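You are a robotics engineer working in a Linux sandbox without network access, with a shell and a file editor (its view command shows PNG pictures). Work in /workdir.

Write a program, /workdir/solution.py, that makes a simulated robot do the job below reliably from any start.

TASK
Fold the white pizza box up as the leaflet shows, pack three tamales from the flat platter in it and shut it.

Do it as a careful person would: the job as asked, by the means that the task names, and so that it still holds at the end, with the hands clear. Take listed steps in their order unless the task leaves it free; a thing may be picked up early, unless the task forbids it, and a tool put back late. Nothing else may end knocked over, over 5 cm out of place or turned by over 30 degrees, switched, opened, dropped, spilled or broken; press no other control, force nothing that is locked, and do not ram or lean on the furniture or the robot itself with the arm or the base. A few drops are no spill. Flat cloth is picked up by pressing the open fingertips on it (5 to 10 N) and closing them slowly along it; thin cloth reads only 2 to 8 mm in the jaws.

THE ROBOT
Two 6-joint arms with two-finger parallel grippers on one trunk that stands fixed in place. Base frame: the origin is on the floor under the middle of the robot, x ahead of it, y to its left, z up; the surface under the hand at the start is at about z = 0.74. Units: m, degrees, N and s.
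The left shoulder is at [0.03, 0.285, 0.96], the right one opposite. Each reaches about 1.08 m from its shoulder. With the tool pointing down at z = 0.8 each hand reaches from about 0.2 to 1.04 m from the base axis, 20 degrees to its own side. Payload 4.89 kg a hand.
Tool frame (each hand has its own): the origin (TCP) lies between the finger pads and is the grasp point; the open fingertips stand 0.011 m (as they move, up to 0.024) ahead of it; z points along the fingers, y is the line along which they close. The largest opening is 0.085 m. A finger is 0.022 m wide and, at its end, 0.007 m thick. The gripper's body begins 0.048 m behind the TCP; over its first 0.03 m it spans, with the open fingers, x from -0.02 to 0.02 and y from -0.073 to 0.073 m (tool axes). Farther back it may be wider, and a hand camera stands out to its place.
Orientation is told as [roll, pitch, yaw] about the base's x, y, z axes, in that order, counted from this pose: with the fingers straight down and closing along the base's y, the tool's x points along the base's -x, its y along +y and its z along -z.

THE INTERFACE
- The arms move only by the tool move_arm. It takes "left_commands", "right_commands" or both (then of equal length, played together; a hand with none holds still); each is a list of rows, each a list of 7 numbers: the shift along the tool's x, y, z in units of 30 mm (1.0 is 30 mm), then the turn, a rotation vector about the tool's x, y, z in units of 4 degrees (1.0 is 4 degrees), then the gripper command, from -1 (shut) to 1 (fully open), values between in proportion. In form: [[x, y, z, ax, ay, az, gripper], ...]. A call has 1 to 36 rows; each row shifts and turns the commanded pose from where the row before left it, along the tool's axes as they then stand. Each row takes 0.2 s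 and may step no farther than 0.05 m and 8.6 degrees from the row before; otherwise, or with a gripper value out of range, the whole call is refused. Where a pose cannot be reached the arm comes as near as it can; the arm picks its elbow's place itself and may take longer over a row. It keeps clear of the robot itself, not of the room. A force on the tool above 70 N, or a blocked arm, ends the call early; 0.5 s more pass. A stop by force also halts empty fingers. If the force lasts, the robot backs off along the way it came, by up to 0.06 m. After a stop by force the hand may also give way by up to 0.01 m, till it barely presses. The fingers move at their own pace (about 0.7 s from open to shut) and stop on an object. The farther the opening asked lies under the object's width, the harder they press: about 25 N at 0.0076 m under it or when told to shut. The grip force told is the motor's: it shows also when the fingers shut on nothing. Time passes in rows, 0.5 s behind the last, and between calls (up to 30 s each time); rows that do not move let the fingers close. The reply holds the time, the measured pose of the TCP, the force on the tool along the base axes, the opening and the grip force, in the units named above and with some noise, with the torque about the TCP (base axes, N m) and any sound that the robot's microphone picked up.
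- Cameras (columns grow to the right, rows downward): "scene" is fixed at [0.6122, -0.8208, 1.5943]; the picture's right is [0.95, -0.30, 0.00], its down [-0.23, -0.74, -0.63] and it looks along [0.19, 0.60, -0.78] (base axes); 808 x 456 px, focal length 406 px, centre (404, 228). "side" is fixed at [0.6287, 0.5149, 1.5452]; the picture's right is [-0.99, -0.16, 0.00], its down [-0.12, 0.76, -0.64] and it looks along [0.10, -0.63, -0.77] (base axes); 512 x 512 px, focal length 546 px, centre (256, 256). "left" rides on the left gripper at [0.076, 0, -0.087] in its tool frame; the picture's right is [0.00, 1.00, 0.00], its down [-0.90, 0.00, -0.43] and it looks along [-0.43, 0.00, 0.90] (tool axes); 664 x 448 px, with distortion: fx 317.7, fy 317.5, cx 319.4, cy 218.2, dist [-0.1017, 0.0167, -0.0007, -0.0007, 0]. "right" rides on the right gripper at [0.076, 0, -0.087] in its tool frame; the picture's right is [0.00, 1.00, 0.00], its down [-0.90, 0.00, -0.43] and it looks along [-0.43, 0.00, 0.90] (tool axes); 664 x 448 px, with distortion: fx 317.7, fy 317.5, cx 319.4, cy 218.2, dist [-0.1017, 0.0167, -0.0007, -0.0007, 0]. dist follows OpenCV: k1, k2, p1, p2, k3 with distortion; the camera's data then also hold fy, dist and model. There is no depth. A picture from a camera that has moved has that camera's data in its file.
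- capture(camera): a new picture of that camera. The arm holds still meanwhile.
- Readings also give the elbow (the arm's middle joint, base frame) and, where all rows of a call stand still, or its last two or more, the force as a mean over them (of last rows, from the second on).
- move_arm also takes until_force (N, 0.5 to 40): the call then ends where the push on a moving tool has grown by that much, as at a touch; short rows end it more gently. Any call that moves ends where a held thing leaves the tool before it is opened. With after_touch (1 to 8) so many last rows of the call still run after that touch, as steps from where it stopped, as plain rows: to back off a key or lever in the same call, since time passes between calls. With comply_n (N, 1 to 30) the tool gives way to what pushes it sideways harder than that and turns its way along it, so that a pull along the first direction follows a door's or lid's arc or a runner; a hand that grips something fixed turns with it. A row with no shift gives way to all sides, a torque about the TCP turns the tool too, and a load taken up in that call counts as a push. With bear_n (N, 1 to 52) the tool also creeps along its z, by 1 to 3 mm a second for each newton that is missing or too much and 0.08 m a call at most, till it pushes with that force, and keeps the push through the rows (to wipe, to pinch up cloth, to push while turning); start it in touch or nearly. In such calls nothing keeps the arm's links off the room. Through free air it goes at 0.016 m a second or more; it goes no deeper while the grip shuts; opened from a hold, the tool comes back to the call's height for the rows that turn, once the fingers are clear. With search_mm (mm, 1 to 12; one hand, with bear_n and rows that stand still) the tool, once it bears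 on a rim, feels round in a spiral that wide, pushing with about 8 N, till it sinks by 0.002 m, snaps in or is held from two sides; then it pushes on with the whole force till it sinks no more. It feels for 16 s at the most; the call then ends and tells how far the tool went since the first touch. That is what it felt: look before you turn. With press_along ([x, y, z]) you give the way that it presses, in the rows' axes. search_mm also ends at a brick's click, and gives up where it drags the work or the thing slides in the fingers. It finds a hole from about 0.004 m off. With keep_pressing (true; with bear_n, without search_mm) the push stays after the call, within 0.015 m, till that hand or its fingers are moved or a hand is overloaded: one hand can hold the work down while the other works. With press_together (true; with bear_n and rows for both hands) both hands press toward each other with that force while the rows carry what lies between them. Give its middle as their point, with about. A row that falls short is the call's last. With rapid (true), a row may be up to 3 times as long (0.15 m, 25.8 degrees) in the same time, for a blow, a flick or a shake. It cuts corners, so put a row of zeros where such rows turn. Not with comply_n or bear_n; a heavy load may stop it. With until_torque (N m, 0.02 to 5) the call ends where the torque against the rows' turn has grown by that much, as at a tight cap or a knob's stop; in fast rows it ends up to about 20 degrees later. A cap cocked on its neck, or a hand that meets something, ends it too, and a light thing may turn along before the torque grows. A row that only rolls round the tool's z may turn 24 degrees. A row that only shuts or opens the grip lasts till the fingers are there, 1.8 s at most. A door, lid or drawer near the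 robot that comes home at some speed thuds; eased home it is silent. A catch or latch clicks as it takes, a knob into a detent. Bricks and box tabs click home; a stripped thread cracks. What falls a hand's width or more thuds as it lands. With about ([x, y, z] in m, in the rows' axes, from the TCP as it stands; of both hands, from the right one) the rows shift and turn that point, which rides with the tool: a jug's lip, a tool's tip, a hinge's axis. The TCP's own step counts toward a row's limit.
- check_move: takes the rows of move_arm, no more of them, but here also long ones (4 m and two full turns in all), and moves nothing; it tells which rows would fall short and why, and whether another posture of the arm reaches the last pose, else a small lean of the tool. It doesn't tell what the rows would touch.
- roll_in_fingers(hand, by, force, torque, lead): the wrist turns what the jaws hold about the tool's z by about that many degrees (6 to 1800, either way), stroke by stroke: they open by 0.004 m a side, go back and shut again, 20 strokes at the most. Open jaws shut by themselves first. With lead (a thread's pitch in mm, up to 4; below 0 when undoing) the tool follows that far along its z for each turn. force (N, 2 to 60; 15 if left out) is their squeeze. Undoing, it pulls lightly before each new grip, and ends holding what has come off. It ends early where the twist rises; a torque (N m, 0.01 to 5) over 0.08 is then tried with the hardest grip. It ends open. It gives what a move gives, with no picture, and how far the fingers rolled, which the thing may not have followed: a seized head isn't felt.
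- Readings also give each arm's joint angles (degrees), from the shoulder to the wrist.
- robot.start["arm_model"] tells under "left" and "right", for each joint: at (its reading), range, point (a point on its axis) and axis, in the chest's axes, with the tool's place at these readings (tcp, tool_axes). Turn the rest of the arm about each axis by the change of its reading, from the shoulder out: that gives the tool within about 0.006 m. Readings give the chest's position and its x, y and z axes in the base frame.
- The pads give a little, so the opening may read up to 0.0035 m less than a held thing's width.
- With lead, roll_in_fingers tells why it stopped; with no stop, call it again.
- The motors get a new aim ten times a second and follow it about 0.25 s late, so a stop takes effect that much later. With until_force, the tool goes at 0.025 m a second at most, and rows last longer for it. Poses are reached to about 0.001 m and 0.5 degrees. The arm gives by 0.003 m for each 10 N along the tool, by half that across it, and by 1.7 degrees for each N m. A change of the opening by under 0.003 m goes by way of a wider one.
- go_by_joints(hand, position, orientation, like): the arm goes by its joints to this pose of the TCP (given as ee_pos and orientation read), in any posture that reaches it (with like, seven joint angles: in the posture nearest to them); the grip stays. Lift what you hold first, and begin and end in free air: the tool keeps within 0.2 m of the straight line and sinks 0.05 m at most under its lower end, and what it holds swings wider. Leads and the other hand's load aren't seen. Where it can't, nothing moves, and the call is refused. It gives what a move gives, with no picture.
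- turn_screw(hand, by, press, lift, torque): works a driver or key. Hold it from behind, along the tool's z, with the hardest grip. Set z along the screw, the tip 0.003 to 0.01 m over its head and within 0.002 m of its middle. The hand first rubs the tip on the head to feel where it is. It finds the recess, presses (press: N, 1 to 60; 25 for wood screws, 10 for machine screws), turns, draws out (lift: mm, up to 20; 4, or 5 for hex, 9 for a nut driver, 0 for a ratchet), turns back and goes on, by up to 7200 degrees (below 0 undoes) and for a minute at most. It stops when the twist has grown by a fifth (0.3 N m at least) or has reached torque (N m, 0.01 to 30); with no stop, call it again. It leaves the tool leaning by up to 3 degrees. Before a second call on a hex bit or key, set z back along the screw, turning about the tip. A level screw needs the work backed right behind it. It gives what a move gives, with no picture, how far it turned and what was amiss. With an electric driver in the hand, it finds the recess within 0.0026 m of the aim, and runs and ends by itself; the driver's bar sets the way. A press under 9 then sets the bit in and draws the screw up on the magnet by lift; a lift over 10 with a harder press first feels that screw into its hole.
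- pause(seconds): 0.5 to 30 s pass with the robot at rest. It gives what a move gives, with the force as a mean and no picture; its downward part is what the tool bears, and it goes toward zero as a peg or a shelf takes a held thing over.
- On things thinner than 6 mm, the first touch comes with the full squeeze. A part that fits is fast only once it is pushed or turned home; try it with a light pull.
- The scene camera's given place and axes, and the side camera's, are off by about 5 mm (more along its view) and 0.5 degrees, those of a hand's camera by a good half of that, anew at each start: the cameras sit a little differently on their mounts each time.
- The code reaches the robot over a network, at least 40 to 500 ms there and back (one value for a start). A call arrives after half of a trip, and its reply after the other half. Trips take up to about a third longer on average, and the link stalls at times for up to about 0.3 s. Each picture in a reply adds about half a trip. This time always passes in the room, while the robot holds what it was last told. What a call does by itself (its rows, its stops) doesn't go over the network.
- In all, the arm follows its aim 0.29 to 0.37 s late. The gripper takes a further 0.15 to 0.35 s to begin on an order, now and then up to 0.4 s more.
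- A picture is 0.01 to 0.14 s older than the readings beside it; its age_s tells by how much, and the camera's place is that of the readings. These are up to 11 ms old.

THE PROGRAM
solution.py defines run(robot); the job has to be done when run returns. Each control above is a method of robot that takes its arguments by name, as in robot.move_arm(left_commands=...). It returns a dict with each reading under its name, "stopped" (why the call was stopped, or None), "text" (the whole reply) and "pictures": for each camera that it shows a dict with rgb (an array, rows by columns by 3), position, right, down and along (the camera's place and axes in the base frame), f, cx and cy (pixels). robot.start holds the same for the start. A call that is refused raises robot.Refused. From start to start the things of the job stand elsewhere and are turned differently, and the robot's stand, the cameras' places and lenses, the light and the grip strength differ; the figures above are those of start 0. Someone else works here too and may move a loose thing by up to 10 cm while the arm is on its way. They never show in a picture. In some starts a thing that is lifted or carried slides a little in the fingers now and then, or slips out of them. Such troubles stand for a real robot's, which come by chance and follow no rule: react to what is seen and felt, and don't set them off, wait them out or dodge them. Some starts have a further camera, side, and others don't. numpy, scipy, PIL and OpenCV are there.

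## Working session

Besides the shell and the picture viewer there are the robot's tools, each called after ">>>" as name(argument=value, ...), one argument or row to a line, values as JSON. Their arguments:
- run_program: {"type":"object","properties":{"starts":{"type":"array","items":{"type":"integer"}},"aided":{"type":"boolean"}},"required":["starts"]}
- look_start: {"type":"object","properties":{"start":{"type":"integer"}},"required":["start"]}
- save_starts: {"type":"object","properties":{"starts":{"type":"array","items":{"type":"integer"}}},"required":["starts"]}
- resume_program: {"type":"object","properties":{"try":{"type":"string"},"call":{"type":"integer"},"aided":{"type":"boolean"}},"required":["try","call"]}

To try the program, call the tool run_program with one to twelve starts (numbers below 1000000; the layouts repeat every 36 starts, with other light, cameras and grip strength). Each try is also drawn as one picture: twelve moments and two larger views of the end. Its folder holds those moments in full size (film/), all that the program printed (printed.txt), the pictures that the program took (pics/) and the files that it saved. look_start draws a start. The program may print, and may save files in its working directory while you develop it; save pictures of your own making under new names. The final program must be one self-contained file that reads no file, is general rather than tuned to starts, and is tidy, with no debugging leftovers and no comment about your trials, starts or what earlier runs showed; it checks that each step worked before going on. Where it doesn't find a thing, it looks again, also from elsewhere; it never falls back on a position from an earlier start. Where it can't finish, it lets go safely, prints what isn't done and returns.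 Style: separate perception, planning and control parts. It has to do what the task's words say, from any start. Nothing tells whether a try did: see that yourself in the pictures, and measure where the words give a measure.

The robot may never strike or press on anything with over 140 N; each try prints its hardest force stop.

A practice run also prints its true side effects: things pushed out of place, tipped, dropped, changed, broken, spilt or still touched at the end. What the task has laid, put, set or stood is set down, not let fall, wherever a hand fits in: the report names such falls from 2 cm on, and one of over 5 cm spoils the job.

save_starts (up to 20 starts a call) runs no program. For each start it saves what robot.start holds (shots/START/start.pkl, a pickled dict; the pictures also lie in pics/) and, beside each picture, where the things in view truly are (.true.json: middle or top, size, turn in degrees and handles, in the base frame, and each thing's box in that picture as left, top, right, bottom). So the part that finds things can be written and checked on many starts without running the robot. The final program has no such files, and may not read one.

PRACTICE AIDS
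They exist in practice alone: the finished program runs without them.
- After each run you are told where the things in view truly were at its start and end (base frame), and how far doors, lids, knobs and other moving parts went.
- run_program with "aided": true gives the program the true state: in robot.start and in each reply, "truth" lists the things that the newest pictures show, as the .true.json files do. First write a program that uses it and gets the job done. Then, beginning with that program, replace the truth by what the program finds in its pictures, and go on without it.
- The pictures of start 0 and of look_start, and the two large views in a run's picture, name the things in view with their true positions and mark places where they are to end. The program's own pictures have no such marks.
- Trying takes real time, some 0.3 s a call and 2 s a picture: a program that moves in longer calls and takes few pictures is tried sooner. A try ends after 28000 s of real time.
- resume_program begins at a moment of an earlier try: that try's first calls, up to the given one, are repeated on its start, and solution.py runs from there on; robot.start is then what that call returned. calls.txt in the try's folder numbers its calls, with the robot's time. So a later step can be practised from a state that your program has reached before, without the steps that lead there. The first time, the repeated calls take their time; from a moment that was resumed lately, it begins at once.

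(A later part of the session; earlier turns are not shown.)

>>> run_program(
  starts=[1008,1045,1082,1119,1156,1193,1230,1267,1304,1341,1378,1415],
)

```text
start 1008: the program ran to its end; ended at 658 s after 316 calls; force stops 0; side effects: none; picture: runs/034_start1008/film.png
truly, at the start (base frame, m): white pizza box middle [0.751, -0.257, 0.741], turned -171.0 degrees; tamale middle [0.725, 0.111, 0.759], turned 137.0 degrees; white pizza box inside top [0.751, -0.258, 0.743], turned -171.0 degrees; tamale middle [0.835, 0.214, 0.759], turned 136.0 degrees; tamale middle [0.78, 0.162, 0.759], turned 131.0 degrees; white pizza box right front ear middle [0.621, -0.158, 0.741], turned to -0.0 degrees (shut 90.0, open 0.0); white pizza box right side middle [0.639, -0.274, 0.741], turned to 0.0 degrees (shut 90.0, open 0.0); flat platter middle [0.78, 0.162, 0.744], turned 133.0 degrees; white pizza box front wall middle [0.733, -0.14, 0.741], turned to -0.0 degrees (shut 90.0, open 0.0); white pizza box wall top middle [0.728, -0.11, 0.741], turned to -0.0 degrees (shut 90.0, open 0.0); white pizza box right back ear middle [0.657, -0.39, 0.741], turned to 0.0 degrees (shut 90.0, open 0.0); white pizza box inner wall middle [0.724, -0.081, 0.741], turned to -0.0 degrees (shut 90.0, open 0.0); white pizza box back wall middle [0.769, -0.373, 0.741], turned to -0.0 degrees (shut 90.0, open 0.0)
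truly, at the end (base frame, m): white pizza box middle [0.669, -0.119, 0.741], turned 180.0 degrees; tamale middle [0.671, -0.072, 0.754], turned 179.0 degrees; white pizza box inside top [0.669, -0.121, 0.743], turned 180.0 degrees; tamale middle [0.669, -0.123, 0.754], turned -180.0 degrees; tamale middle [0.668, -0.179, 0.754], turned -180.0 degrees; white pizza box back wall middle [0.668, -0.212, 0.768], turned to 87.8 degrees (shut 90.0, open 0.0); white pizza box right back ear middle [0.611, -0.208, 0.768], turned to 89.5 degrees (shut 90.0, open 0.0); white pizza box left back ear middle [0.726, -0.208, 0.768], turned to 89.7 degrees (shut 90.0, open 0.0); white pizza box wall top middle [0.669, -0.031, 0.795], turned to 84.7 degrees (shut 90.0, open 0.0); white pizza box lid middle [0.669, -0.126, 0.791], turned to 94.4 degrees (shut 90.0, open 0.0); flat platter middle [0.78, 0.162, 0.744], turned 133.0 degrees; white pizza box front wall middle [0.669, -0.028, 0.768], turned to 89.5 degrees (shut 90.0, open 0.0); white pizza box inner wall middle [0.669, -0.035, 0.769], turned to 94.5 degrees (shut 90.0, open 0.0); white pizza box right front ear middle [0.612, -0.031, 0.768], turned to 89.6 degrees (shut 90.0, open 0.0); white pizza box right lid wing middle [0.587, -0.123, 0.77], turned to 92.2 degrees (shut 90.0, open 0.0); white pizza box left front ear middle [0.726, -0.031, 0.768], turned to 89.6 degrees (shut 90.0, open 0.0)
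truly, parts that move: white pizza box right front ear turns from 90 (shut) to 0 (open) degrees: -0 at the start, -58.4 to 159.5 on the way, 89.6 at the end; white pizza box right side turns from 90 (shut) to 0 (open) degrees: 0 at the start, 0 to 154.8 on the way, 89.8 at the end; white pizza box front wall turns from 90 (shut) to 0 (open) degrees: -0 at the start, -0 to 89.9 on the way, 89.5 at the end; white pizza box wall top turns from 90 (shut) to 0 (open) degrees: -0 at the start, -0 to 97.4 on the way, 84.7 at the end; white pizza box right back ear turns from 90 (shut) to 0 (open) degrees: 0 at the start, -58.3 to 158.6 on the way, 89.5 at the end; white pizza box inner wall turns from 90 (shut) to 0 (open) degrees: -0 at the start, -1.3 to 109.3 on the way, 94.5 at the end; white pizza box back wall turns from 90 (shut) to 0 (open) degrees: -0 at the start, -0.7 to 90.5 on the way, 87.8 at the end; white pizza box left side turns from 90 (shut) to 0 (open) degrees: 0 at the start, 0 to 146.8 on the way, 89.6 at the end
The box is folded, packed and shut.

start 1045: the program ran to its end; ended at 759 s after 329 calls; force stops 0; side effects: none; picture: runs/034_start1045/film.png
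truly, at the start (base frame, m): white pizza box middle [0.76, -0.084, 0.741], turned 160.0 degrees; tamale middle [0.881, 0.356, 0.759], turned -50.0 degrees; white pizza box inside top [0.759, -0.085, 0.743], turned 160.0 degrees; tamale middle [0.76, 0.267, 0.759], turned -51.0 degrees; tamale middle [0.82, 0.311, 0.759], turned -56.0 degrees; white pizza box right back ear middle [0.614, -0.156, 0.741], turned to 0.0 degrees (shut 90.0, open 0.0); white pizza box right side middle [0.654, -0.045, 0.741], turned to -0.0 degrees (shut 90.0, open 0.0); white pizza box right lid wing middle [0.583, -0.269, 0.741], turned to 0.0 degrees (shut 90.0, open 0.0); white pizza box back wall middle [0.72, -0.195, 0.741], turned to -0.0 degrees (shut 90.0, open 0.0); white pizza box right front ear middle [0.694, 0.065, 0.741], turned to -0.0 degrees (shut 90.0, open 0.0); flat platter middle [0.82, 0.311, 0.744], turned -54.0 degrees; white pizza box lid middle [0.681, -0.301, 0.741], turned to 0.0 degrees (shut 90.0, open 0.0); white pizza box front wall middle [0.8, 0.028, 0.741], turned to -0.0 degrees (shut 90.0, open 0.0); white pizza box wall top middle [0.811, 0.056, 0.741], turned to -0.0 degrees (shut 90.0, open 0.0); white pizza box left back ear middle [0.826, -0.233, 0.741], turned to 0.0 degrees (shut 90.0, open 0.0); white pizza box left side middle [0.866, -0.122, 0.741], turned to -0.0 degrees (shut 90.0, open 0.0)
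truly, at the end (base frame, m): white pizza box middle [0.723, -0.091, 0.741], turned 179.0 degrees; tamale middle [0.725, -0.048, 0.754], turned -2.0 degrees; white pizza box inside top [0.723, -0.093, 0.743], turned 179.0 degrees; tamale middle [0.725, -0.099, 0.754], turned -2.0 degrees; tamale middle [0.725, -0.152, 0.754], turned -2.0 degrees; white pizza box wall top middle [0.724, -0.003, 0.795], turned to 89.9 degrees (shut 90.0, open 0.0); white pizza box right back ear middle [0.664, -0.179, 0.768], turned to 89.5 degrees (shut 90.0, open 0.0); white pizza box back wall middle [0.721, -0.184, 0.768], turned to 87.7 degrees (shut 90.0, open 0.0); white pizza box right front ear middle [0.667, -0.002, 0.768], turned to 89.6 degrees (shut 90.0, open 0.0); white pizza box front wall middle [0.724, 0.0, 0.768], turned to 89.5 degrees (shut 90.0, open 0.0); white pizza box inner wall middle [0.724, -0.007, 0.768], turned to 89.3 degrees (shut 90.0, open 0.0); white pizza box left back ear middle [0.778, -0.181, 0.768], turned to 89.5 degrees (shut 90.0, open 0.0); white pizza box lid flap middle [0.724, -0.011, 0.766], turned to 85.5 degrees (shut 90.0, open 0.0); white pizza box lid middle [0.722, -0.098, 0.791], turned to 94.3 degrees (shut 90.0, open 0.0); white pizza box left front ear middle [0.782, -0.004, 0.768], turned to 89.6 degrees (shut 90.0, open 0.0); white pizza box right lid wing middle [0.641, -0.094, 0.771], turned to 92.2 degrees (shut 90.0, open 0.0)
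truly, parts that move: white pizza box right back ear turns from 90 (shut) to 0 (open) degrees: 0 at the start, -61.7 to 158.7 on the way, 89.5 at the end; white pizza box right side turns from 90 (shut) to 0 (open) degrees: -0 at the start, -0 to 155.8 on the way, 89.9 at the end; white pizza box right lid wing turns from 90 (shut) to 0 (open) degrees: 0 at the start, 0 to 163.3 on the way, 92.2 at the end; white pizza box back wall turns from 90 (shut) to 0 (open) degrees: -0 at the start, -1.2 to 90.5 on the way, 87.7 at the end; white pizza box right front ear turns from 90 (shut) to 0 (open) degrees: -0 at the start, -61.7 to 158.1 on the way, 89.6 at the end; white pizza box lid turns from 90 (shut) to 0 (open) degrees: 0 at the start, -1.5 to 94.3 on the way, 94.3 at the end; white pizza box front wall turns from 90 (shut) to 0 (open) degrees: -0 at the start, -0 to 89.9 on the way, 89.5 at the end; white pizza box wall top turns from 90 (shut) to 0 (open) degrees: -0 at the start, -0 to 93.1 on the way, 89.9 at the end
The box is folded, packed and shut.

start 1082: the program ran to its end; ended at 715 s after 332 calls; force stops 0; side effects: none; picture: runs/034_start1082/film.png
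truly, at the start (base frame, m): white pizza box middle [0.845, -0.123, 0.741], turned 146.0 degrees; tamale middle [0.917, 0.254, 0.759], turned 141.0 degrees; white pizza box inside top [0.845, -0.124, 0.743], turned 146.0 degrees; tamale middle [0.867, 0.198, 0.759], turned 136.0 degrees; tamale middle [0.818, 0.142, 0.759], turned 142.0 degrees; white pizza box right lid wing middle [0.629, -0.259, 0.741], turned to 0.0 degrees (shut 90.0, open 0.0); white pizza box right back ear middle [0.686, -0.157, 0.741], turned to 0.0 degrees (shut 90.0, open 0.0); white pizza box lid middle [0.716, -0.314, 0.741], turned to -0.0 degrees (shut 90.0, open 0.0); white pizza box right side middle [0.752, -0.059, 0.741], turned to 0.0 degrees (shut 90.0, open 0.0); white pizza box back wall middle [0.779, -0.221, 0.741], turned to -0.0 degrees (shut 90.0, open 0.0); white pizza box lid flap middle [0.655, -0.404, 0.741], turned to 0.0 degrees (shut 90.0, open 0.0); white pizza box left lid wing middle [0.799, -0.375, 0.741], turned to 0.0 degrees (shut 90.0, open 0.0); white pizza box left back ear middle [0.873, -0.283, 0.741], turned to 0.0 degrees (shut 90.0, open 0.0); white pizza box right front ear middle [0.818, 0.038, 0.741], turned to -0.0 degrees (shut 90.0, open 0.0); flat platter middle [0.867, 0.198, 0.744], turned 138.0 degrees
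truly, at the end (base frame, m): white pizza box middle [0.766, -0.087, 0.741], turned 179.0 degrees; tamale middle [0.768, -0.036, 0.754], turned 178.0 degrees; white pizza box inside top [0.766, -0.088, 0.743], turned 179.0 degrees; tamale middle [0.763, -0.09, 0.754], turned 179.0 degrees; tamale middle [0.764, -0.146, 0.754], turned 179.0 degrees; white pizza box right back ear middle [0.706, -0.174, 0.768], turned to 89.5 degrees (shut 90.0, open 0.0); white pizza box wall top middle [0.767, 0.002, 0.794], turned to 91.7 degrees (shut 90.0, open 0.0); white pizza box back wall middle [0.764, -0.179, 0.768], turned to 87.7 degrees (shut 90.0, open 0.0); white pizza box right front ear middle [0.71, 0.003, 0.768], turned to 89.6 degrees (shut 90.0, open 0.0); white pizza box front wall middle [0.768, 0.005, 0.768], turned to 89.5 degrees (shut 90.0, open 0.0); white pizza box inner wall middle [0.767, -0.002, 0.768], turned to 87.5 degrees (shut 90.0, open 0.0); white pizza box lid flap middle [0.767, -0.006, 0.768], turned to 86.0 degrees (shut 90.0, open 0.0); white pizza box lid middle [0.765, -0.094, 0.792], turned to 93.8 degrees (shut 90.0, open 0.0); white pizza box left back ear middle [0.821, -0.176, 0.768], turned to 89.5 degrees (shut 90.0, open 0.0); white pizza box right lid wing middle [0.684, -0.089, 0.771], turned to 92.4 degrees (shut 90.0, open 0.0); white pizza box right side middle [0.679, -0.085, 0.768], turned to 89.8 degrees (shut 90.0, open 0.0)
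truly, parts that move: white pizza box right lid wing turns from 90 (shut) to 0 (open) degrees: 0 at the start, 0 to 162 on the way, 92.4 at the end; white pizza box right back ear turns from 90 (shut) to 0 (open) degrees: 0 at the start, -57.6 to 161.6 on the way, 89.5 at the end; white pizza box lid turns from 90 (shut) to 0 (open) degrees: -0 at the start, -1.4 to 93.8 on the way, 93.8 at the end; white pizza box right side turns from 90 (shut) to 0 (open) degrees: 0 at the start, 0 to 154.6 on the way, 89.8 at the end; white pizza box back wall turns from 90 (shut) to 0 (open) degrees: -0 at the start, -1.5 to 90.5 on the way, 87.7 at the end; white pizza box lid flap turns from 90 (shut) to 0 (open) degrees: 0 at the start, 0 to 107.6 on the way, 86 at the end; white pizza box left lid wing turns from 90 (shut) to 0 (open) degrees: 0 at the start, 0 to 161.9 on the way, 94.3 at the end; white pizza box left back ear turns from 90 (shut) to 0 (open) degrees: 0 at the start, -27.9 to 158 on the way, 89.5 at the end
The box is folded, packed and shut.

start 1119: the program ran to its end; ended at 712 s after 347 calls; force stops 0; side effects: none; picture: runs/034_start1119/film.png
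truly, at the start (base frame, m): white pizza box middle [0.781, -0.102, 0.741], turned 146.0 degrees; tamale middle [0.78, 0.176, 0.759], turned 115.0 degrees; white pizza box inside top [0.78, -0.104, 0.743], turned 146.0 degrees; tamale middle [0.92, 0.229, 0.759], turned 114.0 degrees; tamale middle [0.85, 0.202, 0.759], turned 109.0 degrees; white pizza box lid middle [0.651, -0.293, 0.741], turned to -0.0 degrees (shut 90.0, open 0.0); white pizza box back wall middle [0.715, -0.2, 0.741], turned to -0.0 degrees (shut 90.0, open 0.0); white pizza box right lid wing middle [0.564, -0.238, 0.741], turned to 0.0 degrees (shut 90.0, open 0.0); white pizza box right back ear middle [0.622, -0.135, 0.741], turned to 0.0 degrees (shut 90.0, open 0.0); white pizza box left lid wing middle [0.733, -0.354, 0.741], turned to 0.0 degrees (shut 90.0, open 0.0); white pizza box left back ear middle [0.808, -0.263, 0.741], turned to 0.0 degrees (shut 90.0, open 0.0); white pizza box lid flap middle [0.589, -0.382, 0.741], turned to 0.0 degrees (shut 90.0, open 0.0); white pizza box right side middle [0.688, -0.038, 0.741], turned to 0.0 degrees (shut 90.0, open 0.0); white pizza box left side middle [0.875, -0.166, 0.741], turned to -0.0 degrees (shut 90.0, open 0.0); white pizza box front wall middle [0.848, -0.005, 0.741], turned to -0.0 degrees (shut 90.0, open 0.0); white pizza box right front ear middle [0.755, 0.059, 0.741], turned to -0.0 degrees (shut 90.0, open 0.0)
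truly, at the end (base frame, m): white pizza box middle [0.722, -0.085, 0.741], turned -180.0 degrees; tamale middle [0.724, -0.035, 0.754], turned 180.0 degrees; white pizza box inside top [0.722, -0.087, 0.743], turned -180.0 degrees; tamale middle [0.721, -0.088, 0.754], turned -179.0 degrees; tamale middle [0.721, -0.145, 0.754], turned -180.0 degrees; white pizza box wall top middle [0.722, 0.003, 0.794], turned to 91.9 degrees (shut 90.0, open 0.0); white pizza box right back ear middle [0.665, -0.174, 0.768], turned to 89.5 degrees (shut 90.0, open 0.0); white pizza box back wall middle [0.722, -0.178, 0.768], turned to 87.7 degrees (shut 90.0, open 0.0); white pizza box right front ear middle [0.665, 0.003, 0.768], turned to 89.6 degrees (shut 90.0, open 0.0); white pizza box front wall middle [0.722, 0.007, 0.768], turned to 89.5 degrees (shut 90.0, open 0.0); white pizza box inner wall middle [0.722, -0.001, 0.768], turned to 87.4 degrees (shut 90.0, open 0.0); white pizza box lid flap middle [0.722, -0.005, 0.767], turned to 85.7 degrees (shut 90.0, open 0.0); white pizza box left back ear middle [0.78, -0.174, 0.768], turned to 89.5 degrees (shut 90.0, open 0.0); white pizza box lid middle [0.722, -0.092, 0.792], turned to 94.1 degrees (shut 90.0, open 0.0); white pizza box left front ear middle [0.779, 0.003, 0.768], turned to 89.6 degrees (shut 90.0, open 0.0); white pizza box right lid wing middle [0.641, -0.09, 0.771], turned to 92.1 degrees (shut 90.0, open 0.0)
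truly, parts that move: white pizza box lid turns from 90 (shut) to 0 (open) degrees: -0 at the start, -1.5 to 94.1 on the way, 94.1 at the end; white pizza box back wall turns from 90 (shut) to 0 (open) degrees: -0 at the start, -0.8 to 90.5 on the way, 87.7 at the end; white pizza box right lid wing turns from 90 (shut) to 0 (open) degrees: 0 at the start, 0 to 164.8 on the way, 92.1 at the end; white pizza box right back ear turns from 90 (shut) to 0 (open) degrees: 0 at the start, -60 to 159.4 on the way, 89.5 at the end; white pizza box left lid wing turns from 90 (shut) to 0 (open) degrees: 0 at the start, 0 to 162 on the way, 94.3 at the end; white pizza box left back ear turns from 90 (shut) to 0 (open) degrees: 0 at the start, -27.9 to 158.2 on the way, 89.5 at the end; white pizza box lid flap turns from 90 (shut) to 0 (open) degrees: 0 at the start, 0 to 104.8 on the way, 85.7 at the end; white pizza box right side turns from 90 (shut) to 0 (open) degrees: 0 at the start, 0 to 155.3 on the way, 89.8 at the end
The box is folded, packed and shut.

start 1156: the program ran to its end; ended at 654 s after 312 calls; force stops 0; side effects: none; picture: runs/034_start1156/film.png
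truly, at the start (base frame, m): white pizza box middle [0.825, -0.168, 0.741], turned 178.0 degrees; tamale middle [0.856, 0.215, 0.759], turned 35.0 degrees; white pizza box inside top [0.825, -0.17, 0.743], turned 178.0 degrees; tamale middle [0.901, 0.156, 0.759], turned 40.0 degrees; tamale middle [0.81, 0.275, 0.759], turned 41.0 degrees; white pizza box right back ear middle [0.708, -0.282, 0.741], turned to 0.0 degrees (shut 90.0, open 0.0); white pizza box right lid wing middle [0.715, -0.399, 0.741], turned to 0.0 degrees (shut 90.0, open 0.0); white pizza box lid middle [0.817, -0.399, 0.741], turned to 0.0 degrees (shut 90.0, open 0.0); white pizza box back wall middle [0.821, -0.286, 0.741], turned to -0.0 degrees (shut 90.0, open 0.0); white pizza box right side middle [0.712, -0.164, 0.741], turned to 0.0 degrees (shut 90.0, open 0.0); white pizza box lid flap middle [0.814, -0.507, 0.741], turned to 0.0 degrees (shut 90.0, open 0.0); white pizza box left lid wing middle [0.92, -0.406, 0.741], turned to 0.0 degrees (shut 90.0, open 0.0); white pizza box left back ear middle [0.934, -0.289, 0.741], turned to 0.0 degrees (shut 90.0, open 0.0); white pizza box right front ear middle [0.716, -0.047, 0.741], turned to -0.0 degrees (shut 90.0, open 0.0); flat platter middle [0.856, 0.215, 0.744], turned 37.0 degrees; white pizza box left side middle [0.938, -0.172, 0.741], turned to 0.0 degrees (shut 90.0, open 0.0)
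truly, at the end (base frame, m): white pizza box middle [0.77, -0.086, 0.741], turned 179.0 degrees; tamale middle [0.778, -0.046, 0.754], turned -2.0 degrees; white pizza box inside top [0.77, -0.088, 0.743], turned 179.0 degrees; tamale middle [0.776, -0.092, 0.754], turned -1.0 degrees; tamale middle [0.773, -0.148, 0.754], turned -1.0 degrees; white pizza box right back ear middle [0.712, -0.174, 0.768], turned to 89.5 degrees (shut 90.0, open 0.0); white pizza box wall top middle [0.772, 0.002, 0.795], turned to 81.9 degrees (shut 90.0, open 0.0); white pizza box right front ear middle [0.714, 0.003, 0.768], turned to 89.6 degrees (shut 90.0, open 0.0); white pizza box back wall middle [0.769, -0.179, 0.768], turned to 87.7 degrees (shut 90.0, open 0.0); white pizza box front wall middle [0.772, 0.006, 0.768], turned to 89.5 degrees (shut 90.0, open 0.0); white pizza box inner wall middle [0.771, -0.002, 0.769], turned to 97.3 degrees (shut 90.0, open 0.0); white pizza box lid flap middle [0.771, -0.006, 0.767], turned to 85.8 degrees (shut 90.0, open 0.0); white pizza box lid middle [0.77, -0.093, 0.792], turned to 94.0 degrees (shut 90.0, open 0.0); white pizza box left back ear middle [0.826, -0.176, 0.768], turned to 89.6 degrees (shut 90.0, open 0.0); white pizza box right lid wing middle [0.689, -0.089, 0.771], turned to 92.1 degrees (shut 90.0, open 0.0); white pizza box right side middle [0.684, -0.085, 0.768], turned to 89.9 degrees (shut 90.0, open 0.0)
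truly, parts that move: white pizza box right back ear turns from 90 (shut) to 0 (open) degrees: 0 at the start, -60.9 to 161 on the way, 89.5 at the end; white pizza box right lid wing turns from 90 (shut) to 0 (open) degrees: 0 at the start, 0 to 160.4 on the way, 92.1 at the end; white pizza box lid turns from 90 (shut) to 0 (open) degrees: 0 at the start, -1.5 to 94 on the way, 94 at the end; white pizza box back wall turns from 90 (shut) to 0 (open) degrees: -0 at the start, -1.1 to 90.5 on the way, 87.7 at the end; white pizza box right side turns from 90 (shut) to 0 (open) degrees: 0 at the start, 0 to 155.6 on the way, 89.9 at the end; white pizza box lid flap turns from 90 (shut) to 0 (open) degrees: 0 at the start, 0 to 103.2 on the way, 85.8 at the end; white pizza box left lid wing turns from 90 (shut) to 0 (open) degrees: 0 at the start, 0 to 162.4 on the way, 94.7 at the end; white pizza box left back ear turns from 90 (shut) to 0 (open) degrees: 0 at the start, -27.9 to 156.3 on the way, 89.6 at the end
The box is folded, packed and shut.

start 1193: the program ran to its end; ended at 753 s after 333 calls; force stops 0; side effects: none; picture: runs/034_start1193/film.png
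truly, at the start (base frame, m): white pizza box middle [0.78, 0.052, 0.741], turned 175.0 degrees; tamale middle [0.982, 0.244, 0.759], turned -162.0 degrees; white pizza box inside top [0.78, 0.051, 0.743], turned 175.0 degrees; tamale middle [0.964, 0.317, 0.759], turned -168.0 degrees; tamale middle [0.946, 0.389, 0.759], turned -163.0 degrees; white pizza box right back ear middle [0.657, -0.055, 0.741], turned to 0.0 degrees (shut 90.0, open 0.0); white pizza box right lid wing middle [0.657, -0.172, 0.741], turned to 0.0 degrees (shut 90.0, open 0.0); white pizza box right side middle [0.667, 0.062, 0.741], turned to -0.0 degrees (shut 90.0, open 0.0); white pizza box lid middle [0.759, -0.178, 0.741], turned to -0.0 degrees (shut 90.0, open 0.0); white pizza box back wall middle [0.769, -0.066, 0.741], turned to -0.0 degrees (shut 90.0, open 0.0); white pizza box lid flap middle [0.75, -0.286, 0.741], turned to 0.0 degrees (shut 90.0, open 0.0); white pizza box right front ear middle [0.678, 0.179, 0.741], turned to -0.0 degrees (shut 90.0, open 0.0); white pizza box inner wall middle [0.796, 0.229, 0.741], turned to -0.0 degrees (shut 90.0, open 0.0); white pizza box wall top middle [0.793, 0.2, 0.741], turned to -0.0 degrees (shut 90.0, open 0.0); white pizza box left lid wing middle [0.861, -0.191, 0.741], turned to 0.0 degrees (shut 90.0, open 0.0); white pizza box left back ear middle [0.882, -0.075, 0.741], turned to 0.0 degrees (shut 90.0, open 0.0)
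truly, at the end (base frame, m): white pizza box middle [0.769, -0.086, 0.741], turned 179.0 degrees; tamale middle [0.771, -0.038, 0.754], turned 180.0 degrees; white pizza box inside top [0.769, -0.087, 0.743], turned 179.0 degrees; tamale middle [0.772, -0.089, 0.754], turned 180.0 degrees; tamale middle [0.77, -0.145, 0.754], turned 180.0 degrees; white pizza box wall top middle [0.77, 0.003, 0.795], turned to 87.5 degrees (shut 90.0, open 0.0); white pizza box right back ear middle [0.711, -0.174, 0.768], turned to 89.6 degrees (shut 90.0, open 0.0); white pizza box back wall middle [0.768, -0.178, 0.768], turned to 87.7 degrees (shut 90.0, open 0.0); white pizza box front wall middle [0.77, 0.006, 0.768], turned to 89.5 degrees (shut 90.0, open 0.0); white pizza box inner wall middle [0.77, -0.001, 0.769], turned to 91.7 degrees (shut 90.0, open 0.0); white pizza box lid flap middle [0.77, -0.006, 0.768], turned to 85.9 degrees (shut 90.0, open 0.0); white pizza box lid middle [0.769, -0.093, 0.792], turned to 93.9 degrees (shut 90.0, open 0.0); white pizza box left back ear middle [0.826, -0.175, 0.768], turned to 89.6 degrees (shut 90.0, open 0.0); white pizza box right lid wing middle [0.688, -0.089, 0.771], turned to 92.3 degrees (shut 90.0, open 0.0); white pizza box right side middle [0.682, -0.085, 0.768], turned to 89.5 degrees (shut 90.0, open 0.0); white pizza box left front ear middle [0.827, 0.002, 0.768], turned to 89.6 degrees (shut 90.0, open 0.0)
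truly, parts that move: white pizza box right back ear turns from 90 (shut) to 0 (open) degrees: 0 at the start, -50.2 to 158 on the way, 89.6 at the end; white pizza box right lid wing turns from 90 (shut) to 0 (open) degrees: 0 at the start, 0 to 162.6 on the way, 92.3 at the end; white pizza box right side turns from 90 (shut) to 0 (open) degrees: -0 at the start, -0 to 152.5 on the way, 89.5 at the end; white pizza box lid turns from 90 (shut) to 0 (open) degrees: -0 at the start, -1.4 to 93.9 on the way, 93.9 at the end; white pizza box back wall turns from 90 (shut) to 0 (open) degrees: -0 at the start, -0.9 to 90.5 on the way, 87.7 at the end; white pizza box lid flap turns from 90 (shut) to 0 (open) degrees: 0 at the start, 0 to 107.6 on the way, 85.9 at the end; white pizza box right front ear turns from 90 (shut) to 0 (open) degrees: -0 at the start, -50.3 to 157.2 on the way, 89.6 at the end; white pizza box inner wall turns from 90 (shut) to 0 (open) degrees: -0 at the start, -1.6 to 108.9 on the way, 91.7 at the end
The box is folded, packed and shut.

start 1230: the program ran to its end; ended at 648 s after 321 calls; force stops 0; side effects: none; picture: runs/034_start1230/film.png
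truly, at the start (base frame, m): white pizza box middle [0.745, -0.103, 0.741], turned 165.0 degrees; tamale middle [0.925, 0.29, 0.759], turned 140.0 degrees; white pizza box inside top [0.745, -0.104, 0.743], turned 165.0 degrees; tamale middle [0.823, 0.181, 0.759], turned 141.0 degrees; tamale middle [0.874, 0.235, 0.759], turned 135.0 degrees; white pizza box right back ear middle [0.606, -0.187, 0.741], turned to 0.0 degrees (shut 90.0, open 0.0); white pizza box right lid wing middle [0.585, -0.303, 0.741], turned to 0.0 degrees (shut 90.0, open 0.0); flat platter middle [0.874, 0.235, 0.744], turned 137.0 degrees; white pizza box back wall middle [0.715, -0.217, 0.741], turned to -0.0 degrees (shut 90.0, open 0.0); white pizza box lid middle [0.686, -0.326, 0.741], turned to -0.0 degrees (shut 90.0, open 0.0); white pizza box right side middle [0.636, -0.074, 0.741], turned to -0.0 degrees (shut 90.0, open 0.0); white pizza box inner wall middle [0.791, 0.069, 0.741], turned to -0.0 degrees (shut 90.0, open 0.0); white pizza box lid flap middle [0.658, -0.431, 0.741], turned to 0.0 degrees (shut 90.0, open 0.0); white pizza box right front ear middle [0.666, 0.04, 0.741], turned to -0.0 degrees (shut 90.0, open 0.0); white pizza box left lid wing middle [0.784, -0.356, 0.741], turned to 0.0 degrees (shut 90.0, open 0.0); white pizza box wall top middle [0.783, 0.041, 0.741], turned to -0.0 degrees (shut 90.0, open 0.0)
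truly, at the end (base frame, m): white pizza box middle [0.722, -0.087, 0.741], turned 179.0 degrees; tamale middle [0.724, -0.043, 0.754], turned -179.0 degrees; tamale middle [0.722, -0.09, 0.754], turned 179.0 degrees; tamale middle [0.723, -0.146, 0.754], turned 180.0 degrees; white pizza box wall top middle [0.723, 0.001, 0.794], turned to 90.9 degrees (shut 90.0, open 0.0); white pizza box right back ear middle [0.663, -0.175, 0.768], turned to 89.5 degrees (shut 90.0, open 0.0); white pizza box back wall middle [0.721, -0.18, 0.768], turned to 87.7 degrees (shut 90.0, open 0.0); white pizza box right front ear middle [0.665, 0.002, 0.768], turned to 89.6 degrees (shut 90.0, open 0.0); white pizza box front wall middle [0.723, 0.005, 0.768], turned to 89.5 degrees (shut 90.0, open 0.0); white pizza box inner wall middle [0.723, -0.003, 0.768], turned to 88.3 degrees (shut 90.0, open 0.0); white pizza box lid flap middle [0.723, -0.007, 0.768], turned to 86.1 degrees (shut 90.0, open 0.0); white pizza box left back ear middle [0.778, -0.176, 0.768], turned to 89.5 degrees (shut 90.0, open 0.0); white pizza box lid middle [0.722, -0.094, 0.792], turned to 93.7 degrees (shut 90.0, open 0.0); white pizza box left front ear middle [0.78, 0.001, 0.768], turned to 89.6 degrees (shut 90.0, open 0.0); white pizza box right lid wing middle [0.641, -0.09, 0.771], turned to 92.3 degrees (shut 90.0, open 0.0); white pizza box right side middle [0.635, -0.086, 0.768], turned to 89.6 degrees (shut 90.0, open 0.0)
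truly, parts that move: white pizza box right back ear turns from 90 (shut) to 0 (open) degrees: 0 at the start, -58.1 to 159.3 on the way, 89.5 at the end; white pizza box right lid wing turns from 90 (shut) to 0 (open) degrees: 0 at the start, 0 to 161.1 on the way, 92.3 at the end; white pizza box back wall turns from 90 (shut) to 0 (open) degrees: -0 at the start, -0.8 to 90.5 on the way, 87.7 at the end; white pizza box lid turns from 90 (shut) to 0 (open) degrees: -0 at the start, -1.5 to 93.7 on the way, 93.7 at the end; white pizza box right side turns from 90 (shut) to 0 (open) degrees: -0 at the start, -0 to 154.8 on the way, 89.6 at the end; white pizza box inner wall turns from 90 (shut) to 0 (open) degrees: -0 at the start, -1.6 to 109.5 on the way, 88.3 at the end; white pizza box lid flap turns from 90 (shut) to 0 (open) degrees: 0 at the start, 0 to 107.8 on the way, 86.1 at the end; white pizza box right front ear turns from 90 (shut) to 0 (open) degrees: -0 at the start, -58.2 to 158.7 on the way, 89.6 at the end
The box is folded, packed and shut.

start 1267: the program ran to its end; ended at 668 s after 312 calls; force stops 0; side effects: none; picture: runs/034_start1267/film.png
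truly, at the start (base frame, m): white pizza box middle [0.763, -0.062, 0.741], turned -160.0 degrees; tamale middle [0.776, 0.33, 0.759], turned -111.0 degrees; white pizza box inside top [0.763, -0.064, 0.743], turned -160.0 degrees; tamale middle [0.844, 0.299, 0.759], turned -116.0 degrees; tamale middle [0.913, 0.268, 0.759], turned -110.0 degrees; white pizza box right back ear middle [0.698, -0.212, 0.741], turned to 0.0 degrees (shut 90.0, open 0.0); white pizza box right side middle [0.657, -0.102, 0.741], turned to 0.0 degrees (shut 90.0, open 0.0); white pizza box back wall middle [0.804, -0.173, 0.741], turned to -0.0 degrees (shut 90.0, open 0.0); white pizza box right lid wing middle [0.749, -0.318, 0.741], turned to 0.0 degrees (shut 90.0, open 0.0); white pizza box right front ear middle [0.616, 0.008, 0.741], turned to -0.0 degrees (shut 90.0, open 0.0); white pizza box inner wall middle [0.701, 0.104, 0.741], turned to -0.0 degrees (shut 90.0, open 0.0); white pizza box lid middle [0.844, -0.279, 0.741], turned to 0.0 degrees (shut 90.0, open 0.0); white pizza box wall top middle [0.711, 0.077, 0.741], turned to -0.0 degrees (shut 90.0, open 0.0); flat platter middle [0.844, 0.299, 0.744], turned -114.0 degrees; white pizza box front wall middle [0.721, 0.049, 0.741], turned to -0.0 degrees (shut 90.0, open 0.0); white pizza box left back ear middle [0.91, -0.133, 0.741], turned to 0.0 degrees (shut 90.0, open 0.0)
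truly, at the end (base frame, m): white pizza box middle [0.721, -0.087, 0.741], turned 179.0 degrees; tamale middle [0.722, -0.04, 0.754], turned -180.0 degrees; tamale middle [0.721, -0.086, 0.754], turned 180.0 degrees; tamale middle [0.719, -0.146, 0.754], turned 179.0 degrees; white pizza box wall top middle [0.722, 0.002, 0.795], turned to 87.3 degrees (shut 90.0, open 0.0); white pizza box back wall middle [0.72, -0.179, 0.768], turned to 87.7 degrees (shut 90.0, open 0.0); white pizza box front wall middle [0.722, 0.005, 0.768], turned to 89.5 degrees (shut 90.0, open 0.0); white pizza box inner wall middle [0.722, -0.002, 0.769], turned to 91.9 degrees (shut 90.0, open 0.0); white pizza box left back ear middle [0.778, -0.176, 0.768], turned to 89.6 degrees (shut 90.0, open 0.0); white pizza box lid flap middle [0.722, -0.007, 0.767], turned to 85.9 degrees (shut 90.0, open 0.0); white pizza box lid middle [0.721, -0.094, 0.792], turned to 93.9 degrees (shut 90.0, open 0.0); white pizza box left front ear middle [0.78, 0.001, 0.768], turned to 89.6 degrees (shut 90.0, open 0.0); white pizza box right lid wing middle [0.64, -0.09, 0.771], turned to 92.0 degrees (shut 90.0, open 0.0); white pizza box right side middle [0.635, -0.086, 0.768], turned to 89.5 degrees (shut 90.0, open 0.0); white pizza box left lid wing middle [0.802, -0.092, 0.771], turned to 93.8 degrees (shut 90.0, open 0.0); white pizza box left side middle [0.808, -0.088, 0.768], turned to 89.5 degrees (shut 90.0, open 0.0)
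truly, parts that move: white pizza box right back ear turns from 90 (shut) to 0 (open) degrees: 0 at the start, -51.6 to 158.3 on the way, 89.6 at the end; white pizza box right side turns from 90 (shut) to 0 (open) degrees: 0 at the start, 0 to 152.8 on the way, 89.5 at the end; white pizza box back wall turns from 90 (shut) to 0 (open) degrees: -0 at the start, -0.6 to 90.5 on the way, 87.7 at the end; white pizza box right lid wing turns from 90 (shut) to 0 (open) degrees: 0 at the start, 0 to 161.9 on the way, 92 at the end; white pizza box right front ear turns from 90 (shut) to 0 (open) degrees: -0 at the start, -51.6 to 159 on the way, 89.6 at the end; white pizza box inner wall turns from 90 (shut) to 0 (open) degrees: -0 at the start, -0.5 to 107.7 on the way, 91.9 at the end; white pizza box lid turns from 90 (shut) to 0 (open) degrees: 0 at the start, -1.4 to 93.9 on the way, 93.9 at the end; white pizza box wall top turns from 90 (shut) to 0 (open) degrees: -0 at the start, -0 to 97.3 on the way, 87.3 at the end
The box is folded, packed and shut.

start 1304: the program ran to its end; ended at 709 s after 330 calls; force stops 0; side effects: none; picture: runs/034_start1304/film.png
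truly, at the start (base frame, m): white pizza box middle [0.812, -0.187, 0.741], turned 144.0 degrees; tamale middle [0.769, 0.152, 0.759], turned -144.0 degrees; white pizza box inside top [0.811, -0.188, 0.743], turned 144.0 degrees; tamale middle [0.69, 0.279, 0.759], turned -145.0 degrees; tamale middle [0.729, 0.215, 0.759], turned -150.0 degrees; white pizza box right back ear middle [0.651, -0.215, 0.741], turned to 0.0 degrees (shut 90.0, open 0.0); white pizza box right lid wing middle [0.59, -0.315, 0.741], turned to 0.0 degrees (shut 90.0, open 0.0); flat platter middle [0.729, 0.215, 0.744], turned -148.0 degrees; white pizza box right side middle [0.721, -0.12, 0.741], turned to 0.0 degrees (shut 90.0, open 0.0); white pizza box back wall middle [0.742, -0.282, 0.741], turned to -0.0 degrees (shut 90.0, open 0.0); white pizza box lid middle [0.675, -0.373, 0.741], turned to 0.0 degrees (shut 90.0, open 0.0); white pizza box right front ear middle [0.791, -0.025, 0.741], turned to -0.0 degrees (shut 90.0, open 0.0); white pizza box lid flap middle [0.611, -0.46, 0.741], turned to 0.0 degrees (shut 90.0, open 0.0)
truly, at the end (base frame, m): white pizza box middle [0.673, -0.091, 0.741], turned 180.0 degrees; tamale middle [0.675, -0.041, 0.754], turned -180.0 degrees; white pizza box inside top [0.673, -0.093, 0.743], turned 180.0 degrees; tamale middle [0.673, -0.091, 0.754], turned -180.0 degrees; tamale middle [0.673, -0.15, 0.754], turned 180.0 degrees; white pizza box wall top middle [0.673, -0.003, 0.795], turned to 85.2 degrees (shut 90.0, open 0.0); white pizza box back wall middle [0.672, -0.184, 0.768], turned to 87.8 degrees (shut 90.0, open 0.0); white pizza box right back ear middle [0.615, -0.18, 0.768], turned to 89.5 degrees (shut 90.0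, open 0.0); white pizza box left back ear middle [0.73, -0.18, 0.768], turned to 89.7 degrees (shut 90.0, open 0.0); white pizza box front wall middle [0.673, 0.001, 0.768], turned to 89.5 degrees (shut 90.0, open 0.0); flat platter middle [0.729, 0.215, 0.744], turned -148.0 degrees; white pizza box inner wall middle [0.673, -0.007, 0.769], turned to 94.0 degrees (shut 90.0, open 0.0); white pizza box right front ear middle [0.616, -0.003, 0.768], turned to 89.6 degrees (shut 90.0, open 0.0); white pizza box lid flap middle [0.673, -0.011, 0.766], turned to 85.4 degrees (shut 90.0, open 0.0); white pizza box lid middle [0.673, -0.098, 0.791], turned to 94.4 degrees (shut 90.0, open 0.0); white pizza box left front ear middle [0.73, -0.003, 0.768], turned to 89.6 degrees (shut 90.0, open 0.0)
truly, parts that move: white pizza box right back ear turns from 90 (shut) to 0 (open) degrees: 0 at the start, -56.7 to 159.5 on the way, 89.5 at the end; white pizza box right lid wing turns from 90 (shut) to 0 (open) degrees: 0 at the start, 0 to 160.8 on the way, 91.9 at the end; white pizza box right side turns from 90 (shut) to 0 (open) degrees: 0 at the start, -0.1 to 154.3 on the way, 89.7 at the end; white pizza box back wall turns from 90 (shut) to 0 (open) degrees: -0 at the start, -1.1 to 90.5 on the way, 87.8 at the end; white pizza box lid turns from 90 (shut) to 0 (open) degrees: 0 at the start, -1.5 to 94.4 on the way, 94.4 at the end; white pizza box right front ear turns from 90 (shut) to 0 (open) degrees: -0 at the start, -56.8 to 159.3 on the way, 89.6 at the end; white pizza box lid flap turns from 90 (shut) to 0 (open) degrees: 0 at the start, 0 to 111.9 on the way, 85.4 at the end; white pizza box left back ear turns from 90 (shut) to 0 (open) degrees: 0 at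 the start, -27.9 to 158 on the way, 89.7 at the end
The box is folded, packed and shut.

start 1341: the program ran to its end; ended at 766 s after 355 calls; force stops 0; side effects: none; picture: runs/034_start1341/film.png
truly, at the start (base frame, m): white pizza box middle [0.841, -0.178, 0.741], turned 158.0 degrees; tamale middle [0.851, 0.237, 0.759], turned -131.0 degrees; white pizza box inside top [0.841, -0.18, 0.743], turned 158.0 degrees; tamale middle [0.793, 0.284, 0.759], turned -126.0 degrees; tamale middle [0.909, 0.19, 0.759], turned -125.0 degrees; white pizza box right back ear middle [0.693, -0.245, 0.741], turned to 0.0 degrees (shut 90.0, open 0.0); white pizza box right lid wing middle [0.658, -0.357, 0.741], turned to 0.0 degrees (shut 90.0, open 0.0); white pizza box right side middle [0.736, -0.136, 0.741], turned to 0.0 degrees (shut 90.0, open 0.0); white pizza box back wall middle [0.797, -0.288, 0.741], turned to -0.0 degrees (shut 90.0, open 0.0); white pizza box lid middle [0.755, -0.393, 0.741], turned to 0.0 degrees (shut 90.0, open 0.0); white pizza box lid flap middle [0.714, -0.493, 0.741], turned to 0.0 degrees (shut 90.0, open 0.0); white pizza box left lid wing middle [0.849, -0.434, 0.741], turned to 0.0 degrees (shut 90.0, open 0.0); flat platter middle [0.851, 0.237, 0.744], turned -129.0 degrees; white pizza box left back ear middle [0.902, -0.33, 0.741], turned to 0.0 degrees (shut 90.0, open 0.0); white pizza box right front ear middle [0.781, -0.027, 0.741], turned to -0.0 degrees (shut 90.0, open 0.0); white pizza box left side middle [0.946, -0.221, 0.741], turned to -0.0 degrees (shut 90.0, open 0.0)
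truly, at the end (base frame, m): white pizza box middle [0.767, -0.09, 0.741], turned 179.0 degrees; tamale middle [0.769, -0.044, 0.754], turned 179.0 degrees; white pizza box inside top [0.767, -0.092, 0.743], turned 179.0 degrees; tamale middle [0.766, -0.09, 0.754], turned -180.0 degrees; tamale middle [0.765, -0.149, 0.754], turned 179.0 degrees; white pizza box wall top middle [0.768, -0.002, 0.795], turned to 80.9 degrees (shut 90.0, open 0.0); white pizza box right back ear middle [0.709, -0.178, 0.768], turned to 89.7 degrees (shut 90.0, open 0.0); white pizza box right front ear middle [0.71, -0.001, 0.768], turned to 89.6 degrees (shut 90.0, open 0.0); white pizza box back wall middle [0.766, -0.183, 0.768], turned to 87.7 degrees (shut 90.0, open 0.0); white pizza box front wall middle [0.768, 0.002, 0.768], turned to 89.5 degrees (shut 90.0, open 0.0); white pizza box inner wall middle [0.768, -0.005, 0.769], turned to 98.2 degrees (shut 90.0, open 0.0); white pizza box lid flap middle [0.768, -0.01, 0.767], turned to 85.9 degrees (shut 90.0, open 0.0); white pizza box lid middle [0.767, -0.097, 0.792], turned to 93.9 degrees (shut 90.0, open 0.0); white pizza box right lid wing middle [0.686, -0.094, 0.771], turned to 92.1 degrees (shut 90.0, open 0.0); white pizza box left back ear middle [0.823, -0.179, 0.768], turned to 89.7 degrees (shut 90.0, open 0.0); white pizza box right side middle [0.68, -0.089, 0.768], turned to 89.6 degrees (shut 90.0, open 0.0)
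truly, parts that move: white pizza box right back ear turns from 90 (shut) to 0 (open) degrees: 0 at the start, -64.1 to 158.4 on the way, 89.7 at the end; white pizza box right lid wing turns from 90 (shut) to 0 (open) degrees: 0 at the start, 0 to 162.5 on the way, 92.1 at the end; white pizza box right side turns from 90 (shut) to 0 (open) degrees: 0 at the start, 0 to 156.6 on the way, 89.6 at the end; white pizza box back wall turns from 90 (shut) to 0 (open) degrees: -0 at the start, -1.6 to 90.5 on the way, 87.7 at the end; white pizza box lid turns from 90 (shut) to 0 (open) degrees: 0 at the start, -1.3 to 93.9 on the way, 93.9 at the end; white pizza box lid flap turns from 90 (shut) to 0 (open) degrees: 0 at the start, 0 to 108.8 on the way, 85.9 at the end; white pizza box left lid wing turns from 90 (shut) to 0 (open) degrees: 0 at the start, 0 to 159.3 on the way, 92.8 at the end; white pizza box left back ear turns from 90 (shut) to 0 (open) degrees: 0 at the start, -23.1 to 158.8 on the way, 89.7 at the end
The box is folded, packed and shut.

start 1378: the program ran to its end; ended at 632 s after 306 calls; force stops 0; side effects: none; picture: runs/034_start1378/film.png
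truly, at the start (base frame, m): white pizza box middle [0.709, -0.215, 0.741], turned 173.0 degrees; tamale middle [0.843, 0.136, 0.759], turned 18.0 degrees; white pizza box inside top [0.709, -0.217, 0.743], turned 173.0 degrees; tamale middle [0.868, 0.065, 0.759], turned 23.0 degrees; tamale middle [0.818, 0.207, 0.759], turned 24.0 degrees; white pizza box right back ear middle [0.583, -0.318, 0.741], turned to 0.0 degrees (shut 90.0, open 0.0); white pizza box right side middle [0.597, -0.201, 0.741], turned to 0.0 degrees (shut 90.0, open 0.0); white pizza box back wall middle [0.695, -0.333, 0.741], turned to -0.0 degrees (shut 90.0, open 0.0); white pizza box right lid wing middle [0.578, -0.435, 0.741], turned to 0.0 degrees (shut 90.0, open 0.0); white pizza box lid middle [0.681, -0.445, 0.741], turned to 0.0 degrees (shut 90.0, open 0.0); white pizza box right front ear middle [0.612, -0.085, 0.741], turned to -0.0 degrees (shut 90.0, open 0.0); white pizza box left back ear middle [0.807, -0.346, 0.741], turned to 0.0 degrees (shut 90.0, open 0.0); white pizza box front wall middle [0.724, -0.098, 0.741], turned to -0.0 degrees (shut 90.0, open 0.0); white pizza box left side middle [0.822, -0.229, 0.741], turned to 0.0 degrees (shut 90.0, open 0.0); white pizza box left lid wing middle [0.782, -0.461, 0.741], turned to 0.0 degrees (shut 90.0, open 0.0); white pizza box wall top middle [0.728, -0.068, 0.741], turned to -0.0 degrees (shut 90.0, open 0.0)
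truly, at the end (base frame, m): white pizza box middle [0.665, -0.089, 0.741], turned -180.0 degrees; tamale middle [0.672, -0.038, 0.754], turned 0.0 degrees; white pizza box inside top [0.665, -0.09, 0.743], turned -180.0 degrees; tamale middle [0.67, -0.147, 0.754], turned 0.0 degrees; white pizza box wall top middle [0.665, 0.0, 0.794], turned to 91.3 degrees (shut 90.0, open 0.0); white pizza box back wall middle [0.665, -0.181, 0.768], turned to 87.7 degrees (shut 90.0, open 0.0); white pizza box right back ear middle [0.608, -0.177, 0.768], turned to 89.5 degrees (shut 90.0, open 0.0); white pizza box left back ear middle [0.722, -0.177, 0.768], turned to 89.5 degrees (shut 90.0, open 0.0); white pizza box front wall middle [0.665, 0.003, 0.768], turned to 89.5 degrees (shut 90.0, open 0.0); white pizza box inner wall middle [0.665, -0.004, 0.768], turned to 87.9 degrees (shut 90.0, open 0.0); white pizza box right front ear middle [0.608, 0.0, 0.768], turned to 89.6 degrees (shut 90.0, open 0.0); white pizza box lid flap middle [0.665, -0.008, 0.767], turned to 85.8 degrees (shut 90.0, open 0.0); white pizza box left front ear middle [0.722, 0.0, 0.768], turned to 89.6 degrees (shut 90.0, open 0.0); white pizza box lid middle [0.665, -0.096, 0.792], turned to 94.0 degrees (shut 90.0, open 0.0); white pizza box right lid wing middle [0.584, -0.093, 0.771], turned to 92.6 degrees (shut 90.0, open 0.0); white pizza box left lid wing middle [0.745, -0.093, 0.771], turned to 94.0 degrees (shut 90.0, open 0.0)
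truly, parts that move: white pizza box right back ear turns from 90 (shut) to 0 (open) degrees: 0 at the start, -52 to 160.2 on the way, 89.5 at the end; white pizza box right side turns from 90 (shut) to 0 (open) degrees: 0 at the start, 0 to 153 on the way, 89.6 at the end; white pizza box back wall turns from 90 (shut) to 0 (open) degrees: -0 at the start, -1.2 to 90.5 on the way, 87.7 at the end; white pizza box right lid wing turns from 90 (shut) to 0 (open) degrees: 0 at the start, 0 to 162.6 on the way, 92.6 at the end; white pizza box lid turns from 90 (shut) to 0 (open) degrees: 0 at the start, -1.3 to 94 on the way, 94 at the end; white pizza box right front ear turns from 90 (shut) to 0 (open) degrees: -0 at the start, -52.1 to 159.9 on the way, 89.6 at the end; white pizza box left back ear turns from 90 (shut) to 0 (open) degrees: 0 at the start, -27.9 to 156.8 on the way, 89.5 at the end; white pizza box front wall turns from 90 (shut) to 0 (open) degrees: -0 at the start, -0 to 90 on the way, 89.5 at the end
The box is folded, packed and shut.

start 1415: the program ran to its end; ended at 673 s after 317 calls; force stops 0; side effects: none; picture: runs/034_start1415/film.png
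truly, at the start (base frame, m): white pizza box middle [0.795, -0.225, 0.741], turned 174.0 degrees; tamale middle [0.854, 0.113, 0.759], turned -18.0 degrees; white pizza box inside top [0.794, -0.227, 0.743], turned 174.0 degrees; tamale middle [0.882, 0.183, 0.759], turned -23.0 degrees; tamale middle [0.909, 0.253, 0.759], turned -17.0 degrees; white pizza box right side middle [0.682, -0.213, 0.741], turned to 0.0 degrees (shut 90.0, open 0.0); white pizza box right back ear middle [0.669, -0.33, 0.741], turned to 0.0 degrees (shut 90.0, open 0.0); white pizza box right front ear middle [0.695, -0.096, 0.741], turned to -0.0 degrees (shut 90.0, open 0.0); white pizza box right lid wing middle [0.667, -0.447, 0.741], turned to 0.0 degrees (shut 90.0, open 0.0); white pizza box back wall middle [0.782, -0.343, 0.741], turned to -0.0 degrees (shut 90.0, open 0.0); white pizza box front wall middle [0.807, -0.107, 0.741], turned to -0.0 degrees (shut 90.0, open 0.0); white pizza box wall top middle [0.811, -0.078, 0.741], turned to -0.0 degrees (shut 90.0, open 0.0); white pizza box lid middle [0.769, -0.455, 0.741], turned to 0.0 degrees (shut 90.0, open 0.0); white pizza box inner wall middle [0.814, -0.049, 0.741], turned to -0.0 degrees (shut 90.0, open 0.0)
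truly, at the end (base frame, m): white pizza box middle [0.669, -0.088, 0.741], turned 179.0 degrees; tamale middle [0.674, -0.043, 0.754], turned -1.0 degrees; white pizza box inside top [0.669, -0.089, 0.743], turned 179.0 degrees; tamale middle [0.675, -0.097, 0.754], turned -1.0 degrees; tamale middle [0.672, -0.147, 0.754], turned -1.0 degrees; white pizza box wall top middle [0.671, 0.001, 0.794], turned to 90.7 degrees (shut 90.0, open 0.0); white pizza box back wall middle [0.668, -0.18, 0.768], turned to 87.7 degrees (shut 90.0, open 0.0); white pizza box right back ear middle [0.61, -0.175, 0.768], turned to 89.5 degrees (shut 90.0, open 0.0); white pizza box left back ear middle [0.725, -0.177, 0.768], turned to 89.5 degrees (shut 90.0, open 0.0); white pizza box front wall middle [0.671, 0.004, 0.768], turned to 89.5 degrees (shut 90.0, open 0.0); white pizza box inner wall middle [0.671, -0.003, 0.768], turned to 88.5 degrees (shut 90.0, open 0.0); white pizza box right front ear middle [0.614, 0.002, 0.768], turned to 89.6 degrees (shut 90.0, open 0.0); white pizza box lid flap middle [0.671, -0.008, 0.767], turned to 85.6 degrees (shut 90.0, open 0.0); white pizza box left front ear middle [0.728, 0.0, 0.768], turned to 89.6 degrees (shut 90.0, open 0.0); white pizza box lid middle [0.669, -0.095, 0.792], turned to 94.2 degrees (shut 90.0, open 0.0); white pizza box right lid wing middle [0.588, -0.09, 0.771], turned to 91.9 degrees (shut 90.0, open 0.0)
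truly, parts that move: white pizza box right side turns from 90 (shut) to 0 (open) degrees: 0 at the start, 0 to 154.7 on the way, 89.7 at the end; white pizza box right back ear turns from 90 (shut) to 0 (open) degrees: 0 at the start, -58 to 162.2 on the way, 89.5 at the end; white pizza box right front ear turns from 90 (shut) to 0 (open) degrees: -0 at the start, -58.1 to 158.5 on the way, 89.6 at the end; white pizza box right lid wing turns from 90 (shut) to 0 (open) degrees: 0 at the start, 0 to 158.4 on the way, 91.9 at the end; white pizza box back wall turns from 90 (shut) to 0 (open) degrees: -0 at the start, -1.2 to 90.5 on the way, 87.7 at the end; white pizza box front wall turns from 90 (shut) to 0 (open) degrees: -0 at the start, -0 to 90 on the way, 89.5 at the end; white pizza box wall top turns from 90 (shut) to 0 (open) degrees: -0 at the start, -0 to 97.2 on the way, 90.7 at the end; white pizza box lid turns from 90 (shut) to 0 (open) degrees: 0 at the start, -1.4 to 94.2 on the way, 94.2 at the end
The box is folded, packed and shut.
```

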